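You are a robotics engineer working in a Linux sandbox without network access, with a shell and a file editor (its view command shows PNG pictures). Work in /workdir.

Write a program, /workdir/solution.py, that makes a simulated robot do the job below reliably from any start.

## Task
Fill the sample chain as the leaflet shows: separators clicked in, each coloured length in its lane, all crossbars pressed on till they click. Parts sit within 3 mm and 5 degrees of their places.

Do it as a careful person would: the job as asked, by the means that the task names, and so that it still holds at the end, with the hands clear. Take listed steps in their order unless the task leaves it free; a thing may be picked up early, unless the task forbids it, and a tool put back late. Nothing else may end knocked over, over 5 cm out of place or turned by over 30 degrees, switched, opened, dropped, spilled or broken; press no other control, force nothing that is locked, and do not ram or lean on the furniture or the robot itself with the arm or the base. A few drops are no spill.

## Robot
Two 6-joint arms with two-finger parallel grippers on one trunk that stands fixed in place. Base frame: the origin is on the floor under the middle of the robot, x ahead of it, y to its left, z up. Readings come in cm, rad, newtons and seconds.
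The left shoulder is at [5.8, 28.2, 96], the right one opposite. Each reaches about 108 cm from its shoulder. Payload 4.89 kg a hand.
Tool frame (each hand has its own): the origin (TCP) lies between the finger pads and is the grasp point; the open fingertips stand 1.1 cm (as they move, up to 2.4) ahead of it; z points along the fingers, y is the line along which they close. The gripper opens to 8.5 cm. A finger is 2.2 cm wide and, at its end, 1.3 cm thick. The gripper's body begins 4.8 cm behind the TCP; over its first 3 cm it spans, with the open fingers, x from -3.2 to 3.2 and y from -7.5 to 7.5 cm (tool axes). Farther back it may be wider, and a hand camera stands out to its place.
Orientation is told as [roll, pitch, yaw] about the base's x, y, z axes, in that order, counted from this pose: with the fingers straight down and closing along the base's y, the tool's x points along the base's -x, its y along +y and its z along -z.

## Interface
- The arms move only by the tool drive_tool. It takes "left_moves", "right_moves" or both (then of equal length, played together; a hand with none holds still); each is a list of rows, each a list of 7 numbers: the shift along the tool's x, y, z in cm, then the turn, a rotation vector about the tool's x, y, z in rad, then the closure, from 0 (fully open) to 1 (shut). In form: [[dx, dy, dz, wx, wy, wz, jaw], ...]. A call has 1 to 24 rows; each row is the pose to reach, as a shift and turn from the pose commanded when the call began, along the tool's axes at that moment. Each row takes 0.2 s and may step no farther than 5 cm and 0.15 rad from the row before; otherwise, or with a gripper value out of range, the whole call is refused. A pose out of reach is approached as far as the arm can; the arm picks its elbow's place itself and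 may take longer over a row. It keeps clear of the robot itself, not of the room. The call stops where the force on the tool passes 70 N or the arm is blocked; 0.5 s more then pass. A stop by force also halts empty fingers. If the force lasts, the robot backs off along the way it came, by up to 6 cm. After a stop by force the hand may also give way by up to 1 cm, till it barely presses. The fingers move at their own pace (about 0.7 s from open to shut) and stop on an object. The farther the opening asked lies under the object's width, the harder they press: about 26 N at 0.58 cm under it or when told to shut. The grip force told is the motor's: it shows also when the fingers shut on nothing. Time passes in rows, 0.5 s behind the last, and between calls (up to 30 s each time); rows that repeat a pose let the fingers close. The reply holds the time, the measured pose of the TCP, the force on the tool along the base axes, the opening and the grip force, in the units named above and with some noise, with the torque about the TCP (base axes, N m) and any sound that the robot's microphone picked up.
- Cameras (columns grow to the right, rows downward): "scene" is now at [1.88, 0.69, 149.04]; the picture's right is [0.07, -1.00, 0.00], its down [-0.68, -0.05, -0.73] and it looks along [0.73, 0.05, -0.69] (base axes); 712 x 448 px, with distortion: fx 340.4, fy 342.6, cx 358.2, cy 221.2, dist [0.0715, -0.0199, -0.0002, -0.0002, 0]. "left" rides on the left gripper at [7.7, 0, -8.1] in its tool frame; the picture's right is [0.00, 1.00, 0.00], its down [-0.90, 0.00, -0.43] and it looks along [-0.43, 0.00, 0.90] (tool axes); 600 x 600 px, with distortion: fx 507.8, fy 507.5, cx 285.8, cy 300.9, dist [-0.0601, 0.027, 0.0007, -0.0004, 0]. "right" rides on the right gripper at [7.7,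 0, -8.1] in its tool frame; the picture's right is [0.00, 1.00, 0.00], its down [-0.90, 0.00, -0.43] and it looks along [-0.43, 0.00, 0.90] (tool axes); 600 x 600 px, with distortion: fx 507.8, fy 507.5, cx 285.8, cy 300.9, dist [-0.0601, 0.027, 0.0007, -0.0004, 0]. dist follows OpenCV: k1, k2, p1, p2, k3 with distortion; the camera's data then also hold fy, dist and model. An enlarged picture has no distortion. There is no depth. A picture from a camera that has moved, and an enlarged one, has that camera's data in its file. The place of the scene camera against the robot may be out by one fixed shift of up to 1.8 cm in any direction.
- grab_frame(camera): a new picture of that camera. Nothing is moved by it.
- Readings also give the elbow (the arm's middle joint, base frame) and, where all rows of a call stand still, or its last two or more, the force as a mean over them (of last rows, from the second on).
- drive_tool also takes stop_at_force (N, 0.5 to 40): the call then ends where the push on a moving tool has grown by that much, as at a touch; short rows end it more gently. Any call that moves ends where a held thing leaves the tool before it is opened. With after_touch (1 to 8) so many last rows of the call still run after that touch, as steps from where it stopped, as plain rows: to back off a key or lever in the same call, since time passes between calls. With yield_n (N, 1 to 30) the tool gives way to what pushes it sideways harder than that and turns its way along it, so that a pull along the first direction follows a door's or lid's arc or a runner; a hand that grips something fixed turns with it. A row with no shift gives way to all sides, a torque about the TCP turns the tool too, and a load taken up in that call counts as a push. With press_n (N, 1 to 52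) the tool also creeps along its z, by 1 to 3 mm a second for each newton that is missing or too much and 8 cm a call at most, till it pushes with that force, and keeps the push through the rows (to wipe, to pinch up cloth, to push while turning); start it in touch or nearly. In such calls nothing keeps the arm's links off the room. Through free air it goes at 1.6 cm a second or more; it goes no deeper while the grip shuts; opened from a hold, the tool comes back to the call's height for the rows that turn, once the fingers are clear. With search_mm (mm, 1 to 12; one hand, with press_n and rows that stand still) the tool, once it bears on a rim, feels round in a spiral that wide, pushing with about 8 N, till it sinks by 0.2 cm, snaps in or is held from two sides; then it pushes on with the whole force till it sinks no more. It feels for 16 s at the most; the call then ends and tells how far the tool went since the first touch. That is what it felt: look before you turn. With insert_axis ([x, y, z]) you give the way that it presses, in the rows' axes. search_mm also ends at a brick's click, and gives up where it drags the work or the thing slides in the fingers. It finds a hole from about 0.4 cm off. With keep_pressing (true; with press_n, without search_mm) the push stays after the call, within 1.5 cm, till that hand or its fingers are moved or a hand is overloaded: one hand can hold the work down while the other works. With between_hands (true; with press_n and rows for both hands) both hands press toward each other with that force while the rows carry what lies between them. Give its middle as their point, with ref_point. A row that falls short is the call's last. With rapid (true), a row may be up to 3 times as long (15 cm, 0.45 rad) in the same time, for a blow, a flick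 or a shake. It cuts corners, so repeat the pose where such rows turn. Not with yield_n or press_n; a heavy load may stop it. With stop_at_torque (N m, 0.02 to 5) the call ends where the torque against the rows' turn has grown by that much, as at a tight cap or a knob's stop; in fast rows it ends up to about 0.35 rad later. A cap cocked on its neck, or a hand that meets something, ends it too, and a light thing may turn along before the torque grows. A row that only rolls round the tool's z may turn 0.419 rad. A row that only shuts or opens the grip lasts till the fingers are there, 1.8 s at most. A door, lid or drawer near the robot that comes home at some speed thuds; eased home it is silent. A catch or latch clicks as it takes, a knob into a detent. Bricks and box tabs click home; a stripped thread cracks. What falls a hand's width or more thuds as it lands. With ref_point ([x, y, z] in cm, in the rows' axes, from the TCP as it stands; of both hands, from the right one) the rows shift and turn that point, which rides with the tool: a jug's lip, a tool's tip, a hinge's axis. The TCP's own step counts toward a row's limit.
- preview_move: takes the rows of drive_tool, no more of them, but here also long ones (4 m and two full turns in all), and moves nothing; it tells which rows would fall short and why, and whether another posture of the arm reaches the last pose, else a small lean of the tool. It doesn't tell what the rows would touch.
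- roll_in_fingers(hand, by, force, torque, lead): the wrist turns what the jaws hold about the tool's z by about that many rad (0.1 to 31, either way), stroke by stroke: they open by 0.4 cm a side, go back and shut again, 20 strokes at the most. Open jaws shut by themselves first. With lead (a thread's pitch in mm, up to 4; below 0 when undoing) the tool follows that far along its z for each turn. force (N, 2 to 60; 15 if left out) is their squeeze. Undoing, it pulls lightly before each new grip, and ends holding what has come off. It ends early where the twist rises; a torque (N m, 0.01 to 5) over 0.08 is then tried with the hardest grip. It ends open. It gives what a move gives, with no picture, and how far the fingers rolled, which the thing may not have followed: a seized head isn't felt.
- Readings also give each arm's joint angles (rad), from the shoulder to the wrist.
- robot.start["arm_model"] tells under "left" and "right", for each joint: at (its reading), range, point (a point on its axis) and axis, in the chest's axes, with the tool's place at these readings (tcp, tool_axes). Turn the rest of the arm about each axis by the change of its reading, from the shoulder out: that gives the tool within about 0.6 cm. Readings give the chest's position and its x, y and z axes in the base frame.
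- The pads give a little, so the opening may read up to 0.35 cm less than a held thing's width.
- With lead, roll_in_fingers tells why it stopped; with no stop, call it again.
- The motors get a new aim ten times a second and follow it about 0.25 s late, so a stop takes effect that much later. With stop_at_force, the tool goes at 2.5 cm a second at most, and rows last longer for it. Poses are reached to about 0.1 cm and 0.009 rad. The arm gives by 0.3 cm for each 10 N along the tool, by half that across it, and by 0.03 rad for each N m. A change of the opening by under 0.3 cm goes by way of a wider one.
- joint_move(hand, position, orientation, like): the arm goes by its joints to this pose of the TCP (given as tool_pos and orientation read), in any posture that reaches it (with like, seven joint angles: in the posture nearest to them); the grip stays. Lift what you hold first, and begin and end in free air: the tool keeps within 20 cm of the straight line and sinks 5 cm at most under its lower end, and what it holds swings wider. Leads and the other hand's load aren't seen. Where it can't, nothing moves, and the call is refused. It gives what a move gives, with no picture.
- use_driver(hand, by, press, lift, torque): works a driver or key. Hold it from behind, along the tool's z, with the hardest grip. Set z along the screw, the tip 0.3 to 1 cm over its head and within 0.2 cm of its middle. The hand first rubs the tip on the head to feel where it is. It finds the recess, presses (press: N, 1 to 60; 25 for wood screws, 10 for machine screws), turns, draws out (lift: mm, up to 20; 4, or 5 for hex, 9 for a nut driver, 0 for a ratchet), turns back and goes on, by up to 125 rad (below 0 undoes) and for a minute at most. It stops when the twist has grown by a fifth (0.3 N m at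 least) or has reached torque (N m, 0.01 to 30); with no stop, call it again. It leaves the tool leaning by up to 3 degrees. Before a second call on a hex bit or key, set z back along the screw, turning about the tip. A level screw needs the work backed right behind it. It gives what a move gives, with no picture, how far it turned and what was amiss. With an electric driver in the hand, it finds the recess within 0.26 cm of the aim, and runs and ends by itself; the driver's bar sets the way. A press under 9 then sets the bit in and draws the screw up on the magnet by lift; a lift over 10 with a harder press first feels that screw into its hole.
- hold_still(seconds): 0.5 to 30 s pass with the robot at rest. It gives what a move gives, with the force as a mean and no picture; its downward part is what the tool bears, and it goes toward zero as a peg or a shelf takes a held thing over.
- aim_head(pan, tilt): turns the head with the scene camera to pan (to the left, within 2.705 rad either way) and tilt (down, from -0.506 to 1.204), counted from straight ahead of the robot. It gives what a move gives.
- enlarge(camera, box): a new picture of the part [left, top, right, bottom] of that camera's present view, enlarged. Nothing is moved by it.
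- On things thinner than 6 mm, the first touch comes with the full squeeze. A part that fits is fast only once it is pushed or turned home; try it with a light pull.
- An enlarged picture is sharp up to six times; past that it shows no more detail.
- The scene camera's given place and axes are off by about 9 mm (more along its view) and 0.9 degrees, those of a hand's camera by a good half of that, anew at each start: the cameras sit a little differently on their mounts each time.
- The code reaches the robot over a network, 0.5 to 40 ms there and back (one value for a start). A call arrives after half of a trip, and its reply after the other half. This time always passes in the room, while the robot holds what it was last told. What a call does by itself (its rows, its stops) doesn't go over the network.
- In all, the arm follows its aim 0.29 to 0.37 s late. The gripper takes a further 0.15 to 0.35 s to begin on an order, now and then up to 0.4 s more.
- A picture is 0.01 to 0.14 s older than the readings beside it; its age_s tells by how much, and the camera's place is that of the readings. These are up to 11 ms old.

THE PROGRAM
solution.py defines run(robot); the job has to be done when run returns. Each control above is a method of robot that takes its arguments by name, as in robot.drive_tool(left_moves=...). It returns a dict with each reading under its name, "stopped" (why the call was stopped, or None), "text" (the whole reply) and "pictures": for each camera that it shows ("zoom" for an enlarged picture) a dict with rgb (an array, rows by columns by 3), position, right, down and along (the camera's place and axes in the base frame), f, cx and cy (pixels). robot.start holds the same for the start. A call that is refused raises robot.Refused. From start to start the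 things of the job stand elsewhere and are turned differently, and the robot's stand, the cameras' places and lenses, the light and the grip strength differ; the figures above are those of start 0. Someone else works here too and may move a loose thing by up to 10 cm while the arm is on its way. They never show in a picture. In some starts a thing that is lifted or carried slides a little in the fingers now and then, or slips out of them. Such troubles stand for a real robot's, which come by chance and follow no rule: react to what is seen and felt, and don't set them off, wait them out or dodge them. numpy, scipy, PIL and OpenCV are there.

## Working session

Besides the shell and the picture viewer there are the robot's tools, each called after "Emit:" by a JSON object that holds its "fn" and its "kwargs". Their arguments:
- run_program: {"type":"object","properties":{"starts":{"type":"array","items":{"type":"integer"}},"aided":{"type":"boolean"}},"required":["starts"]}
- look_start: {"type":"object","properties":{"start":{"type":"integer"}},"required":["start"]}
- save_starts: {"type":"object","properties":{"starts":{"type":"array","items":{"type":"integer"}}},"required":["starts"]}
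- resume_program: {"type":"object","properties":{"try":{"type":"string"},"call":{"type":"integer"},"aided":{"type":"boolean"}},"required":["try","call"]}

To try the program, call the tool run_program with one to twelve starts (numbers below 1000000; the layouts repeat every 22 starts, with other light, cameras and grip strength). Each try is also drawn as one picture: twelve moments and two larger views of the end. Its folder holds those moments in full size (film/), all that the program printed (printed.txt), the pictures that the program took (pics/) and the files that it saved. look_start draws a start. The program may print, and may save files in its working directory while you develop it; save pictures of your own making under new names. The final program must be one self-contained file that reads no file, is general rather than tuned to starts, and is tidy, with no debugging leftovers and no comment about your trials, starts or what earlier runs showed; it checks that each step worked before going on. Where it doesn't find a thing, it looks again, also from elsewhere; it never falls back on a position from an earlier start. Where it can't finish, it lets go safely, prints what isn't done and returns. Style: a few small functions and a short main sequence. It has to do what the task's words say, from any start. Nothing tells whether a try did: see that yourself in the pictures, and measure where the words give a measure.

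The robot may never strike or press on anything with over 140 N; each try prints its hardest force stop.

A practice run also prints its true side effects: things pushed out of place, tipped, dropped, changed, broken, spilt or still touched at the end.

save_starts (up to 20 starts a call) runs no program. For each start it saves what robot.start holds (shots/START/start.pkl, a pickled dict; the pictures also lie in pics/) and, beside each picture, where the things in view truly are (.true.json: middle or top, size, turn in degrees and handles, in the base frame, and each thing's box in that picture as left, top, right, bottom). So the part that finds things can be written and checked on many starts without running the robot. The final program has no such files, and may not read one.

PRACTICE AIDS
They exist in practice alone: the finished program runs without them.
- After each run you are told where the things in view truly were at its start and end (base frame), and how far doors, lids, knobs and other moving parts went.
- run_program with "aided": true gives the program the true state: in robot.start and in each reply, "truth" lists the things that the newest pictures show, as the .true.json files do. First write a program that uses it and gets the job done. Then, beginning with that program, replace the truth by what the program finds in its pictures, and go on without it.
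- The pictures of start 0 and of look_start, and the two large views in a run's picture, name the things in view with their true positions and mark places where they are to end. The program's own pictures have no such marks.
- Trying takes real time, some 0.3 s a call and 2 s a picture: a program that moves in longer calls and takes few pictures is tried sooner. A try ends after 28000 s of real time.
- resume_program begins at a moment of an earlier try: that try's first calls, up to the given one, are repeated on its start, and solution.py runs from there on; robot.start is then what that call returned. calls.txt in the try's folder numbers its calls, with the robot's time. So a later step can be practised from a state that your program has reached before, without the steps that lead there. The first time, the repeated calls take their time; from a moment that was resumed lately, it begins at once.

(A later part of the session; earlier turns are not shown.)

View /workdir/tmp/v.png

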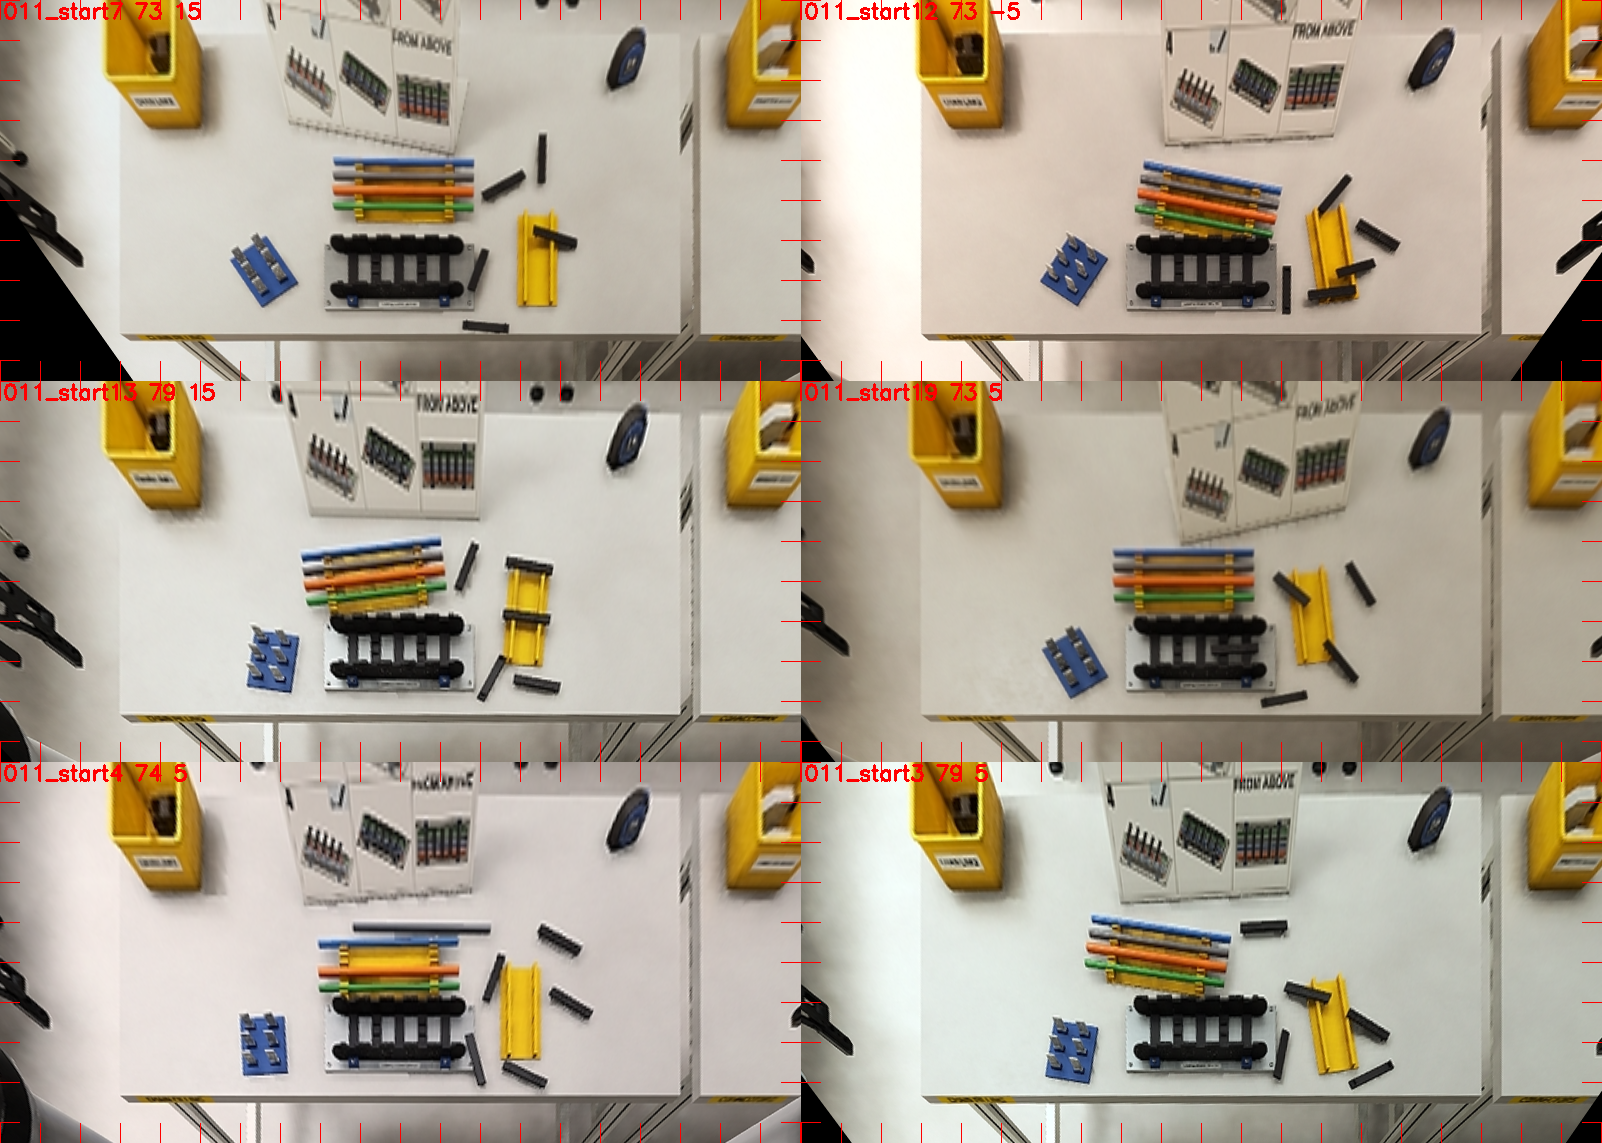

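```bash
cd /workdir && ls -la . src dev
```

```text
.:
total 60
drwxr-xr-x  9 agent agent  4096 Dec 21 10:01 .
drwxr-xr-x 22 root  root   4096 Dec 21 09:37 ..
drwxr-xr-x  3 agent agent  4096 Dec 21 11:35 dev
drwxr-xr-x  2 agent agent  4096 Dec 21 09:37 pics
drwxr-xr-x 29 agent agent  4096 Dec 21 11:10 runs
drwxr-xr-x 22 agent agent  4096 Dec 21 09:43 shots
-rw-r--r--  1 agent agent 20113 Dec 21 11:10 solution.py
drwxr-xr-x  2 agent agent  4096 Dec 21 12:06 src
drwxr-xr-x  3 agent agent  4096 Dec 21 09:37 start0
drwxr-xr-x  2 agent agent  4096 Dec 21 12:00 tmp

dev:
total 104
drwxr-xr-x 3 agent agent 4096 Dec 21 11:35 .
drwxr-xr-x 9 agent agent 4096 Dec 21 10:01 ..
-rw-r--r-- 1 agent agent 1369 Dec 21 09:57 ba.py
-rw-r--r-- 1 agent agent  991 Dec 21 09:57 ba2.py
-rw-r--r-- 1 agent agent 1710 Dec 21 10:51 dbg.py
-rw-r--r-- 1 agent agent 1162 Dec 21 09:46 e1.py
-rw-r--r-- 1 agent agent 1297 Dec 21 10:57 e10.py
-rw-r--r-- 1 agent agent 2734 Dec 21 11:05 e11.py
-rw-r--r-- 1 agent agent  706 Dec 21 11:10 e12.py
-rw-r--r-- 1 agent agent  659 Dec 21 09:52 e2.py
-rw-r--r-- 1 agent agent  455 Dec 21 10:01 e3.py
-rw-r--r-- 1 agent agent 1572 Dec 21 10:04 e4.py
-rw-r--r-- 1 agent agent 3131 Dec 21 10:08 e5.py
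-rw-r--r-- 1 agent agent  438 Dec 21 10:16 e6.py
-rw-r--r-- 1 agent agent 1470 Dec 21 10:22 e7.py
-rw-r--r-- 1 agent agent 5773 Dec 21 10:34 e8.py
-rw-r--r-- 1 agent agent 3914 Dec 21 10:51 e9.py
-rw-r--r-- 1 agent agent  434 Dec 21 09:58 g1.py
-rw-r--r-- 1 agent agent 1165 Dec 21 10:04 mk.py
-rw-r--r-- 1 agent agent 3014 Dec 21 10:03 off.py
drwxr-xr-x 2 agent agent 4096 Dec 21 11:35 src_v0
-rw-r--r-- 1 agent agent  707 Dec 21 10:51 vant.py
-rw-r--r-- 1 agent agent 2870 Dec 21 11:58 vw.py
-rw-r--r-- 1 agent agent 4103 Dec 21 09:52 xlib.py

src:
total 48
drwxr-xr-x 2 agent agent 4096 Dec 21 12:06 .
drwxr-xr-x 9 agent agent 4096 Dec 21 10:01 ..
-rw-r--r-- 1 agent agent 2468 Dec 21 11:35 a_core.py
-rw-r--r-- 1 agent agent 5951 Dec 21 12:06 b_things.py
-rw-r--r-- 1 agent agent 9790 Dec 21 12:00 c_pictures.py
-rw-r--r-- 1 agent agent 4558 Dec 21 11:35 d_arms.py
-rw-r--r-- 1 agent agent 3734 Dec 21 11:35 e_chain.py
-rw-r--r-- 1 agent agent 1986 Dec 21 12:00 f_parts.py
```

```bash
cd /workdir && cat src/a_core.py src/b_things.py
```

```text
"""Fill the sample chain: six separators, four coloured lengths, five crossbars.

Lengths are in cm. All poses are 4 x 4 matrices in the chain's frame: origin on the bench
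under the chain's middle, x across the chain (away from the robot), y along it, z up.
"""
import functools
import itertools
from dataclasses import dataclass

import cv2
import numpy as np
from scipy.optimize import least_squares
from scipy.spatial.transform import Rotation

X, Y, Z = np.eye(3)
BENCH_HEIGHT = 74.0
FINGERS_DOWN = np.diag([-1.0, 1.0, -1.0, 1.0])
FULL_OPENING = 8.5
SAFE_Z = 6.5

FLOOR_Z, WALL_Z = 1.6, 5.0
LINKS = (-11.2, -5.6, 0.0, 5.6, 11.2)
SCREWS = np.array([[sx * x, sy * y, z] for x, y, z in ((6.9, 11.2, 2.5), (6.8, 17.3, 1.5))
                   for sx in (-1, 1) for sy in (-1, 1)])


class Failed(Exception):
    """A step did not work."""


# ---------------------------------------------------------------- geometry

def unit(v):
    return np.asarray(v, float) / (np.linalg.norm(v, axis=-1, keepdims=True) + 1e-12)


def dot(a, b):
    return np.sum(a * b, axis=-1)


def pose(place=(0, 0, 0), axes=np.eye(3)):
    result = np.zeros(np.broadcast_shapes(np.shape(place)[:-1], np.shape(axes)[:-2]) + (4, 4))
    result[..., :3, :3], result[..., :3, 3], result[..., 3, 3] = axes, place, 1
    return result


def slide(direction, by=1.0):
    return pose(np.multiply.outer(by, direction))


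def spin(axis, by=1.0):
    return pose(axes=Rotation.from_rotvec(np.multiply.outer(by, axis)).as_matrix())


def step(six):
    """The pose of a shift and a rotation vector."""
    return slide(six[:3]) @ spin(six[3:])


def step_of(p):
    return np.r_[p[:3, 3], Rotation.from_matrix(p[:3, :3]).as_rotvec()]


def angle_between(a, b):
    return np.arccos(np.clip((np.sum(a[..., :3, :3] * b[..., :3, :3], axis=(-1, -2)) - 1) / 2, -1, 1))


inverse = np.linalg.inv


def apply(p, points):
    """The points moved by a pose, or by each of many poses."""
    return np.asarray(points, float) @ np.swapaxes(p[..., :3, :3], -1, -2) + (p[:, None] if p.ndim > 2 else p)[..., :3, 3]


def span(low, high, spacing):
    return np.linspace(low, high, int(np.ceil(abs(high - low) / spacing - 1e-6)) + 1)


def lattice(*values):
    return np.stack(np.meshgrid(*values, indexing="ij"), -1).reshape(-1, len(values)).astype(float)


def plane(xs, ys, z):
    return lattice(xs, ys, [z]).reshape(len(xs), len(ys), 3)


CAMERA = slide([7.7, 0.0, -8.1]) @ spin(Y, -0.447) @ spin(Z, np.pi / 2)


# ---------------------------------------------------------------- the things on the bench

def boxes(*sizes):
    """Boxes given as (middle x, middle y, length in x, length in y, bottom, top)."""
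    return np.array([[[x - a / 2, y - b / 2, low], [x + a / 2, y + b / 2, high]] for x, y, a, b, low, high in sizes])


def skin(shape, spacing):
    """Points all over the boxes' faces."""
    grids = [(lattice(*(span(a, b, spacing) for a, b in box.T)), box) for box in shape]
    return np.vstack([grid[np.isclose(grid[:, None], box).any((1, 2))] for grid, box in grids])


def ray_entry(box, origins, directions):
    """How far each ray goes till it enters the box; inf where it misses."""
    hits = (box - origins[..., None, :]) / (directions[..., None, :] + 1e-9)
    near, far = hits.min(-2).max(-1), hits.max(-2).min(-1)
    return np.where((near < far) & (far > 0), near, np.inf)


@dataclass(eq=False)
class Kind:
    """The form and colour of a thing. A part's x runs along it, and it is gripped across its y."""
    name: str
    colour: str
    shape: np.ndarray
    round: bool = False
    outlined: int = 1

    def points(self):
        return skin(self.shape, 0.4)

    def edges(self):
        """Points on the edges of the outlined boxes, each with its direction and its two faces' normals."""
        found = []
        for box, a, first, second in itertools.product(self.shape[:self.outlined], range(3), (-1, 1), (-1, 1)):
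            half, (along, b, c) = np.ptp(box, axis=0) / 2, np.roll(np.eye(3), -a, axis=0)
            for share in span(-1, 1, max(0.06, 0.15 / half[a]))[1:-1]:
                found.append((box.mean(0) + half * (share * along + first * b + second * c), along, first * b, second * c))
        return np.swapaxes(found, 0, 1)


@dataclass(eq=False)
class Thing:
    kind: Kind
    at: np.ndarray

    @property
    def place(self):
        return self.at[:3, 3]

    @property
    def points(self):
        return apply(self.at, self.kind.points)


CHAIN = Kind("chain", "dark", boxes(*[(side * 5.4, 0, 0.8, 32, 1.0, WALL_Z) for side in (-1, 1)],
                                    *[(0, link, 10, 2.4, 1.0, FLOOR_Z) for link in LINKS]))
PLATE = Kind("plate", "pale", boxes((0, 0, 15.8, 36.8, 0, 1.0), *[(x, y, 0.9, 0.9, 1.0, z) for x, y, z in SCREWS],
                                    *[(x, y, 2.2, 2.4, 1.0, 2.0) for x, y, z in SCREWS[:4]]))
LEAFLET = Kind("leaflet", "pale", boxes((47, 0, 30, 54, 0, 8), (48.5, 0, 27, 54, 8, 16), (50, 0, 24, 54, 16, 34)))
SOCKETS = lattice([-4.5, 0, 4.5], [-2.8, 2.8], [3.9])
STAND = Kind("stand", "blue", boxes((0, 0, 14, 11, 0, 0.6), *[(x, y, 1.3, 2.4, 0.6, 1.2) for x, y, z in SOCKETS]))
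TRAY = Kind("tray", "yellow", boxes((0, 0, 22.4, 10, 0, 0.4), *[(0, y, 22.4, 0.8, 0.4, 1.8) for y in (-3.2, 3.2)]))
RACK = Kind("rack", "yellow", boxes((0, 0, 24, 14.4, 0, 0.4), *[(x, 0, 2, 14.4, 0.4, 2.3) for x in (-11, 11)]))
SEPARATOR = Kind("separator", "pale", boxes((0, 0, 0.4, 2.0, -2.5, 0), (0, 0, 0.7, 2.2, -2.7, -2.5),
                                            (0, 0, 0.4, 1.4, -3.2, -2.7)), outlined=3)
BAR = Kind("crossbar", "dark", boxes((0, 0, 11.6, 2.0, -0.6, 0), *[(x, 0, 0.36, 1.4, -1.3, -0.6) for x in (-4.8, 4.8)]))

SLOTS = [slide([x, y, 4.3]) for y in (-5.6, 5.6) for x in (2.6, 0, -2.6)]
NOTCHES = [slide([0, link, WALL_Z]) for link in LINKS]
LANES = {Kind(f"{colour} length", colour, boxes((0, 0, 34, size, -size / 2, size / 2)), round=True):
         slide([x, 0, FLOOR_Z + size / 2]) @ spin(Z, np.pi / 2)
         for colour, size, x in (("blue", 1.2, -1.3), ("grey", 1.4, 1.3), ("orange", 1.6, -3.9), ("green", 1.2, 3.9))}
FIXED = [Thing(kind, np.eye(4)) for kind in (CHAIN, PLATE, LEAFLET)]


def fingertip(opening):
    """How far the fingertips stand ahead of the TCP."""
    return np.sqrt(5.75 ** 2 - (opening / 2 - 0.57) ** 2) - 3.33


@functools.cache
def hand(opening):
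    """The gripper as a kind of thing, in the tool's frame."""
    tip, half = fingertip(opening), opening / 2
    fingers = [(0, side * (half + 0.65), 2.2, 1.3, tip - 3.9, tip) for side in (-1, 1)]
    knuckles = [(0, side * (half + 1.55), 3.0, 3.1, tip - 6.0, tip - 4.1) for side in (-1, 1)]
    body = [(0, 0, 4, 15.6, -7.5, -3.4), (-0.8, 0, 9.4, 9, -12, -7.5), (7.8, 0, 4.2, 2.8, -12, -7.4)]
    kind = Kind("hand", "dark", boxes(*fingers, *knuckles, *body))
    kind.points = np.vstack([skin(kind.shape[:2], 0.45), skin(kind.shape[2:], 1.6)])
    return kind


class Relief:
    """The height of whatever stands on the bench, cell by cell."""

    CELL, CORNER = 0.1, np.array([-30.0, -85.0])

    def __init__(self, things):
        self.heights = np.zeros((800, 1700), np.float32)
        for thing in things:
            back = inverse(thing.at)
            for box in thing.kind.shape:
                corners = self.cells(apply(thing.at, lattice(*box.T)))
                rows, columns = np.ix_(*map(np.arange, corners.min(0), corners.max(0) + 1))
                sky = plane(*(self.CORNER[k] + self.CELL * c.ravel() for k, c in enumerate((rows, columns))), 50.0)
                tops = 50.0 - ray_entry(box, apply(back, sky), -back[:3, 2])
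                self.heights[rows, columns] = np.maximum(self.heights[rows, columns], tops)
        self.widened = functools.cache(self.widened)

    def cells(self, points):
        index = np.rint((points[..., :2] - self.CORNER) / self.CELL).astype(int)
        return np.clip(index, 0, np.subtract(self.heights.shape, 1))

    def widened(self, margin):
        size = 2 * int(round(margin / self.CELL)) + 1
        return cv2.dilate(self.heights, cv2.getStructuringElement(cv2.MORPH_ELLIPSE, (size, size)))

    def gap(self, points, margin):
        """How far the points stay above everything within the margin of them."""
        index = self.cells(points)
        return (points[..., 2] - self.widened(margin)[index[..., 0], index[..., 1]]).min(-1)
```

```bash
cd /workdir && cat src/c_pictures.py src/d_arms.py
```

```text
# ---------------------------------------------------------------- pictures

HUES = {"orange": (20, 11), "yellow": (46, 14), "green": (120, 40), "blue": (218, 25)}


def ramp(values, zero, one):
    return np.clip((values - zero) / (one - zero), 0, 1).astype(np.float32)


class View:
    """An undistorted picture with the pose of its camera, and the hand if that shows in it."""

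    def __init__(self, picture, eye, own=()):
        rgb = np.float32(picture["rgb"])
        self.grey = rgb.mean(2)
        self.colours = cv2.GaussianBlur(rgb, (0, 0), 0.8) / (np.percentile(rgb.max(2), 80) * eye.tint)
        self.f, self.centre = picture["f"], np.array([picture["cx"], picture["cy"]])
        axes = np.column_stack([picture["right"], picture["down"], picture["along"]])
        self.told = pose(picture["position"], Rotation.from_matrix(axes).as_matrix())
        self.eye, self.own = eye, list(own)
        self.likeness = functools.cache(self.likeness)

    @property
    def pose(self):
        return inverse(self.eye.chain) @ self.told @ self.eye.mount

    def project(self, points):
        q = apply(inverse(self.pose), points)
        return q[..., :2] / np.maximum(q[..., 2:], 1e-3) * self.f + self.centre

    def scale(self, points):
        """Pixels per cm at these points."""
        return self.f / np.linalg.norm(points - self.pose[:3, 3], axis=-1)

    def sample(self, image, points, outside=0.0):
        uv = self.project(points).astype(np.float32)
        flat = uv.reshape(-1, 2)
        flat = np.resize(flat, (-(-len(flat) // 512), 512, 2))
        got = cv2.remap(image, flat, None, cv2.INTER_LINEAR, borderValue=(outside,) * 4)
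        count = uv.size // 2
        return got.reshape((-1,) + image.shape[2:])[:count].reshape(uv.shape[:-1] + image.shape[2:])

    def likeness(self, colour):
        """1 where the picture has this colour, 0 where it hasn't."""
        hue, saturation, value = cv2.split(cv2.cvtColor(self.colours, cv2.COLOR_RGB2HSV))
        if colour in HUES:
            middle, width = HUES[colour]
            return ramp(abs(hue - middle), width * 1.2, width * 0.8) * ramp(saturation, 0.3, 0.45) * ramp(value, 0.1, 0.2)
        plain = ramp(saturation * value, 0.24, 0.14)
        if colour == "dark":
            return plain * ramp(value, 0.62, 0.46)
        return plain * (ramp(value, 0.08, 0.2) * ramp(value, 0.8, 0.66) if colour == "grey" else ramp(value, 0.2, 0.32))

    def clear_of(self, things):
        """1 in the parts of the picture that neither these things nor the hand take up."""
        mask = np.ones_like(self.grey)
        for thing in [*things, *self.own]:
            for box in thing.kind.shape + np.array([[-1], [1]]) * (0 if thing.kind.round else 0.2):
                corners = apply(thing.at, lattice(*box.T))
                if apply(inverse(self.pose), corners)[:, 2].min() > 1:
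                    cv2.fillConvexPoly(mask, cv2.convexHull(np.int32(np.rint(self.project(corners)))), 0)
        return mask


class Eye:
    """A camera, with what has been learnt about its mount, its colour cast and the chain's place."""

    def __init__(self, robot, name, chain):
        self.robot, self.name, self.chain, self.mount = robot, name, chain, np.eye(4)
        self.lens, self.tint = robot.start["pictures"][name], np.ones(3, np.float32)

    def picture(self, told=None, points=None, own=()):
        """The whole view, or the part that holds the points (seen from the camera pose told)."""
        size = np.array(self.lens["rgb"].shape[1::-1], float)
        low, high = np.zeros(2), size
        if points is not None:
            q = apply(inverse(inverse(self.chain) @ told @ self.mount), points)
            uv = q[:, :2] / np.maximum(q[:, 2:], 1.0) * self.lens["f"] + [self.lens["cx"], self.lens["cy"]]
            half = size / 2 * np.clip((np.ptp(uv, axis=0) / size).max(), 1 / 6, 1)
            middle = np.clip((uv.min(0) + uv.max(0)) / 2, half, size - half)
            low, high = middle - half, middle + half
        reply = self.robot.enlarge(camera=self.name, box=[int(round(c)) for c in (*low, *high)])
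        return View(reply["pictures"]["zoom"], self, own)

    def balance(self, view):
        """Take the colour cast from the bare bench."""
        bench = view.colours[(view.likeness("pale") > 0.9) & (view.colours.max(2) > 0.75)]
        tint = np.median(bench, axis=0) * self.tint if len(bench) else self.tint
        self.tint = tint / tint.max()


def locate(kind, views, height, known=(), area=((-14, 36), (-66, 60))):
    """Yield the likeliest flat-lying poses of such a thing at that height, each with its score up to 1."""
    half = np.ptp(kind.shape[0], axis=0)[:2] / 2
    cell = 0.3 if half[1] < 2 else 0.5
    rim = int(np.hypot(*half + 1.5) / cell)
    grid = plane(*(np.arange(a - rim * cell, b + rim * cell, cell) for a, b in area), height)
    masks = [view.clear_of(known) for view in views]
    seen = sum(view.sample(mask, grid) for view, mask in zip(views, masks))
    alike = sum(view.sample(mask * view.likeness(kind.colour), grid) for view, mask in zip(views, masks))
    alike, unlike = np.array([alike, seen - alike]) / np.maximum(seen, 1)
    offsets, grid = plane(*[np.arange(-rim, rim + 1) * cell] * 2, 0), grid[rim:-rim, rim:-rim]
    best, yaws = np.zeros((2, *grid.shape[:2]), np.float32)
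    for yaw in np.arange(0, np.pi, min(0.08, 0.5 / half[0])):
        outside = (abs(apply(spin(Z, -yaw), offsets)[..., :2]) - half).max(-1)
        inner, around = ramp(outside, 0, -cell), np.float32((outside > 0.5) & (outside < 1.3))
        score = (cv2.matchTemplate(alike, inner / inner.sum() - around / around.sum(), cv2.TM_CCORR)
                 - cv2.matchTemplate(unlike, inner / inner.sum() / 2, cv2.TM_CCORR))
        yaws[score > best] = yaw
        best = np.maximum(best, score)
    while best.max() > 0:
        cell = np.unravel_index(best.argmax(), best.shape)
        at = slide(grid[cell]) @ spin(Z, float(yaws[cell]))
        yield float(best[cell]), at
        best[(abs(apply(inverse(at), grid)[..., :2]) < half + [1.5, 1.0]).all(-1)] = 0


def outline(kind, camera):
    """Points on the edges that the camera sees (all in the thing's frame), their normals, and which are contour."""
    if kind.round:
        length, radius, _ = kind.shape[0, 1]
        facing = unit(camera * [0, 1, 1])
        across = np.cross(facing, X)
        sides = lattice(span(-length, length, 0.5), [-radius, radius], [0])
        ends = lattice([-length, length], span(-0.25, 0.25, 0.05) * radius, [radius])
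        ends[:, 2] *= np.sign(length - np.sign(ends[:, 0]) * camera[0])
        points = np.vstack([sides, ends]) @ [X, across, facing]
        tangents = np.repeat([X, across], [len(sides), len(ends)], axis=0)
        outward, faces = points * [0, 1, 1], np.ones(len(points))
        outward[len(sides):] = points[len(sides):] * X
    else:
        points, tangents, first, second = kind.edges
        outward, faces = first + second, sum(dot(face, camera - points) > 0 for face in (first, second))
    normals = unit(np.cross(tangents, points - camera))
    normals *= np.sign(dot(normals, outward))[:, None]
    return points[faces > 0], normals[faces > 0], faces[faces > 0] == 1


def edges_near(thing, view, reach, mask):
    """For each point of the outline: how far outward the picture has an edge, and how clear that is."""
    points, normals, contour = outline(thing.kind, apply(inverse(thing.at), view.pose[:3, 3]))
    used = (view.sample(mask, apply(thing.at, points)) > 0.9) & (contour | (reach < 0.25))
    points, normals, contour = points[used], normals[used], contour[used]
    if not used.any():
        return points, normals, np.zeros(0), np.zeros(0), np.zeros(0)
    offsets = np.linspace(-reach, reach, 31)
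    pixel = max(1.2 / float(view.scale(thing.place)), reach / 20)

    def along(image, by):
        return view.sample(image, apply(thing.at, points[:, None] + (offsets[:, None] + by) * normals[:, None]))

    strength = np.linalg.norm(along(view.colours, pixel) - along(view.colours, -pixel), axis=-1)
    strength *= along(mask, 2 * pixel) * along(mask, -2 * pixel)
    if thing.kind.colour != "pale":
        inner, outer = (along(view.likeness(thing.kind.colour), side * pixel) for side in (-2.5, 2.5))
        strength *= np.where(contour[:, None], np.clip(inner - outer, 0.2, 1), inner * outer)
    best = (strength * np.exp(-(offsets / reach) ** 2)).argmax(1)
    peak = strength * (abs(np.arange(31) - best[:, None]) <= 2)
    trust = np.where(normals @ thing.at[2, :3] < -0.25, 0.2, 1)
    return points, normals, peak ** 2 @ offsets / (dot(peak, peak) + 1e-9), ramp(peak.max(1), 0.02, 0.12), trust

def fit(thing, views, doubt, reach=1.0, hiding=()):
    """Move the thing till its outline lies on edges in the pictures; returns the share that does."""
    start = thing.at
    masks = [view.clear_of(hiding) for view in views]
    finest = max(0.12, 2.5 / min(float(view.scale(thing.place)) for view in views))
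    for reach in np.maximum(reach * np.array([1, 1, 0.6, 0.35, 0.22, 0.15, 0]), finest):
        found = [edges_near(thing, view, reach, mask) for view, mask in zip(views, masks)]
        points, normals, gaps, clear, trust = map(np.concatenate, zip(*found))
        rows, change = np.hstack([normals, np.cross(points, normals)]), np.zeros(6)
        prior = np.diag((reach / np.asarray(doubt)) ** 2)
        for _ in range(5):
            weighted = rows.T * clear * trust / (1 + (4 * (gaps - rows @ change) / reach) ** 2)
            change = np.linalg.solve(weighted @ rows + prior, weighted @ gaps - prior @ step_of(inverse(start) @ thing.at))
        thing.at = thing.at @ step(change)
    return float((clear * trust) @ (abs(gaps - rows @ change) < finest / 2) / max(trust.sum(), 30))


# ---------------------------------------------------------------- arms

class Arm:
    """One arm with its gripper and its camera."""

    OFFSET, WRIST, HAND, REACH = 13.4, 10.0, 24.2, 80.8

    def __init__(self, robot, name, chain, readings):
        self.robot, self.name, self.readings = robot, name, readings
        self.side = 1 if name == "left" else -1
        self.eye = Eye(robot, name, chain)
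        self.opening, self.load = FULL_OPENING, None
        self.foot = np.add(robot.start["chest position"], [6.0, 42.0 * self.side, 0.0])

    def reading(self, key):
        return np.array(self.readings[f"{self.name}_{key}"], float)

    @property
    def pose(self):
        turned = pose(self.reading("tool_pos"), Rotation.from_euler("xyz", self.reading("orientation")).as_matrix())
        return inverse(self.eye.chain) @ turned @ FINGERS_DOWN

    @property
    def base(self):
        return apply(inverse(self.eye.chain), self.foot)

    def wrist(self, place, z):
        """How far the arm is stretched, and the tool's x axis at zero roll of the wrist."""
        centre = place - self.HAND * z - self.base
        aside = np.arcsin(np.minimum(1.0, self.OFFSET / np.hypot(centre[..., 0], centre[..., 1])))
        heading = np.arctan2(centre[..., 1], centre[..., 0]) + self.side * aside
        ahead = np.stack([np.cos(heading), np.sin(heading), 0 * heading], -1)
        link = unit(np.cross(z, np.cross(Z, ahead)))
        joint = centre - self.WRIST * link
        return np.hypot(dot(joint, ahead), joint[..., 2]), -link

    def posture(self, tool):
        stretch, x = self.wrist(tool[..., :3, 3], tool[..., :3, 2])
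        return stretch, np.arctan2(dot(x, tool[..., :3, 1]), dot(x, tool[..., :3, 0]))

    def strain(self, tool):
        """How awkward the pose is for the arm; inf if it is out of reach."""
        stretch, roll = self.posture(tool)
        lean = np.arccos(np.clip(-tool[..., 2, 2], -1, 1))
        cost = 3 * lean ** 2 + 0.15 * np.maximum(stretch - self.REACH + 4, 0) + 0.03 * roll ** 2
        return np.where((stretch > 35) & (stretch < self.REACH) & (abs(roll) < 2.9) & (lean < 0.9), cost, np.inf)

    def between(self, a, b, share):
        """The pose on the way from a to b, with the wrist kept within its range."""
        place = a[:3, 3] + share * (b[:3, 3] - a[:3, 3])
        if angle_between(a, b) < 0.5 and abs(self.posture(a)[1] - self.posture(b)[1]) < 1.5:
            return pose(place, (a @ spin(step_of(inverse(a) @ b)[3:], share))[:3, :3])
        z = unit(a[:3, 2] + share * (b[:3, 2] - a[:3, 2]))
        roll = (1 - share) * self.posture(a)[1] + share * self.posture(b)[1]
        x = apply(spin(z, -roll), self.wrist(place, z)[1])
        return pose(place, np.column_stack([x, np.cross(z, x), z]))

    def path(self, a, b, pace):
        """Poses from a to b in steps that a row may take."""
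        least = max(np.linalg.norm(b[:3, 3] - a[:3, 3]) / pace, angle_between(a, b) / 0.12, 1)
        for count in itertools.count(int(np.ceil(least))):
            poses = np.array([self.between(a, b, k / count) for k in range(count + 1)])
            if angle_between(poses[1:], poses[:-1]).max() < 0.12:
                return list(poses[1:])

    def drive(self, poses, **options):
        """Play the poses as rows; returns why the arm stopped, if it did."""
        start = inverse(self.pose)
        rows = [[*step_of(start @ p).tolist(), 1 - self.opening / FULL_OPENING] for p in poses]
        self.readings.update(heard=None)
        self.readings.update(self.robot.drive_tool(**{f"{self.name}_moves": rows}, **options))
        return self.readings["stopped"]

    def move(self, *goals, pace=4.0, **options):
        """Go through the goals in turn; returns why the arm stopped, if it did."""
        poses = [self.pose]
        for goal in goals:
            poses += self.path(poses[-1], goal, pace)
        for chunk in np.array_split(np.array(poses[1:]), -(-(len(poses) - 1) // 18)):
            if self.drive(chunk, **options):
                return self.readings["stopped"]
        return None

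    def settle(self, goal):
        """Take out what a long move leaves over."""
        for _ in range(3):
            if np.linalg.norm(self.pose[:3, 3] - goal[:3, 3]) < 0.03 and angle_between(self.pose, goal) < 0.005:
                return
            self.move(goal)

    def look(self, points=None):
        own = Thing(hand(round(float(self.reading("grip_width")), 1)), self.pose)
        return self.eye.picture(self.eye.chain @ self.pose @ CAMERA, points, [own])
```

```bash
cd /workdir && cat src/e_chain.py src/f_parts.py
```

```text
# ---------------------------------------------------------------- finding the chain

def chain_offset(view, reach, angles):
    """The shift and turn on the bench that lay the chain's black ladder on the picture."""
    walls = lattice([-5.4, 5.4], span(-14, 14, 1.4), [2.0, 3.2, 4.3])
    rungs = lattice(span(-4, 4, 1), LINKS, [FLOOR_Z])
    gaps = lattice(span(-2, 4, 1), [-14, -8.4, -2.8, 2.8, 8.4, 14], [1.0])
    around = np.vstack([lattice([-9.5, 11], span(-15, 15, 1.5), [0]), lattice(span(-6, 6, 1.5), [-18, 18], [1])])
    dark = cv2.GaussianBlur(view.likeness("dark"), (0, 0), 0.25 * float(view.scale(np.zeros(3))))
    best = np.zeros(3)
    for spacing, width, turns in ((max(0.4, reach / 30), reach, angles), (0.2, 1.0, span(-0.04, 0.04, 0.02))):
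        shifts = best * [1, 1, 0] + lattice(span(-width, width, spacing), span(-width, width, spacing), [0])
        tried = []
        for angle in best[2] + np.asarray(turns):
            score = sum(weight * view.sample(dark, shifts[:, None] + apply(spin(Z, angle), part), 0.3).mean(1)
                        for weight, part in ((1, walls), (0.7, rungs), (-0.8, gaps), (-0.6, around)))
            tried.append((score.max(), *shifts[score.argmax(), :2], angle))
        top, *best = max(tried)
        best = np.array(best)
    return top, slide(best * [1, 1, 0]) @ spin(Z, best[2])


def find_screw(view, near, reach):
    """The pixel of the hexagon socket of the screw near that point, or None."""
    cell, rim = 0.04, 10
    offsets = np.arange(-int(reach / cell) - rim, int(reach / cell) + rim + 1) * cell
    points = near + plane(offsets, offsets, 0)
    patch = view.sample(view.grey, points)
    radius = np.hypot(*np.mgrid[-rim:rim + 1, -rim:rim + 1]) * cell
    head, mask = cv2.GaussianBlur(np.float32(radius > 0.2), (0, 0), 1), np.float32(radius < 0.35)
    kernel = (head - head[mask > 0].mean()) * mask
    contrast = cv2.matchTemplate(patch, kernel / (kernel ** 2).sum(), cv2.TM_CCORR)
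    match = np.nan_to_num(cv2.matchTemplate(patch, head, cv2.TM_CCOEFF_NORMED, mask=mask), posinf=0, neginf=0)
    match *= np.clip(contrast / 40, 0, 1)
    i, j = np.add(np.unravel_index(match[1:-1, 1:-1].argmax(), np.subtract(match.shape, 2)), 1)
    if match[i, j] < 0.75:
        return None
    peak = [(a - c) / (2 * (a - 2 * b + c) - 1e-9) for a, b, c in (match[i - 1:i + 2, j], match[i, j - 1:j + 2])]
    return view.project(points[i + rim, j + rim] + cell * np.clip([*peak, 0], -1, 1))


def sightings(view, offset, reach):
    found = [(view, screw, find_screw(view, apply(offset, screw), reach)) for screw in SCREWS]
    return [item for item in found if item[2] is not None]


def adjust(eye, seen, chain_doubt, mount_doubt):
    """Fit the camera's mount and the chain's place to the screws seen; returns their errors."""
    chain, mount = eye.chain, step_of(eye.mount)

    def errors(x):
        eye.mount, eye.chain = step(x[:6]), chain @ step([*x[6:9], 0, 0, x[9]])
        misses = [(view.project(screw) - uv) / view.scale(screw) for view, screw, uv in seen]
        return np.r_[0.02 * x[:6] / mount_doubt, 0.02 * x[6:] / chain_doubt, np.ravel(misses)]

    x = least_squares(errors, np.r_[mount, np.zeros(4)], loss="soft_l1", f_scale=0.04).x
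    return np.linalg.norm(errors(x)[10:].reshape(-1, 2), axis=1)


def calibrate_head(view, chain):
    """Fit the scene camera's mount to the chain's place as the hands have found it."""
    eye = view.eye
    seen = sightings(view, chain_offset(view, 2.0, [0.0])[1], 0.8)
    eye.mount, eye.chain = inverse(view.told) @ chain @ inverse(eye.chain) @ view.told @ eye.mount, chain
    if len(seen) >= 4:
        return adjust(eye, seen, np.full(4, 1e-3), np.array([1, 1, 1.5, 0.015, 0.015, 0.015]))


# ---------------------------------------------------------------- measuring parts

FLAT = np.array([2, 2, 0.01, 0.001, 0.001, 0.3])
FREE = np.array([2, 2, 2, 0.05, 0.3, 0.3])


def best_fit(kind, guesses, views, doubt, hiding, reach=1.0):
    """The best supported of the fits from these poses, with its support."""
    things = [Thing(kind, at) for at in guesses]
    return max(((fit(thing, views, doubt, reach, hiding), thing) for thing in things), key=lambda found: found[0])


def on_ray(at, view, height):
    """The pose moved along the camera's line of sight to that height."""
    ray = at[:3, 3] - view.pose[:3, 3]
    return slide(ray, (height - at[2, 3]) / ray[2]) @ at


def around(place, reach):
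    return [(c - reach, c + reach) for c in place[:2]]


def grooves(bar, view):
    """How strongly the three grooves of a crossbar's top show on this face."""
    face = view.sample(view.grey, apply(bar.at, plane(span(-3.6, 3.6, 0.1), span(-0.66, 0.66, 0.02), 0)), np.nan)
    ridges = face - cv2.blur(face, (9, 1))
    return float(np.std(np.median(np.nan_to_num(ridges / (face + 10)), axis=0)))


def measure_bar(near, views, hiding):
    """A crossbar's pose from a view from above and slanting ones; it may lie on any side."""
    _, at = next(locate(BAR, views[:1], near[2, 3], hiding, around(near[:3, 3], 3.0)), (0, near))
    middle = slide(Z, 0.3)
    guesses = [on_ray(at, views[0], z) @ spin(Y, pitch) @ middle for z in (0.8, 1.9, 3.2, 4.6) for pitch in (0, -0.2, 0.2)]
    guesses += [on_ray(at, views[0], z) @ spin(X, roll) @ middle for z in (1.0, 2.2) for roll in (-1.15, 1.15)]
    support, bar = best_fit(BAR, guesses, views, FREE, hiding)
    turned = bar.at @ slide(Z, -0.6) @ spin(X, np.pi)
    if bar.at[2, 2] < 0:
        bar.at, turned = turned, bar.at
    bar.g = [grooves(bar, view) for view in views]  # DEBUG
    if bar.at[2, 2] > 0.7 and np.median([grooves(bar, view) for view in views]) < 0.018:
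        bar.at = turned
    return support, bar
```

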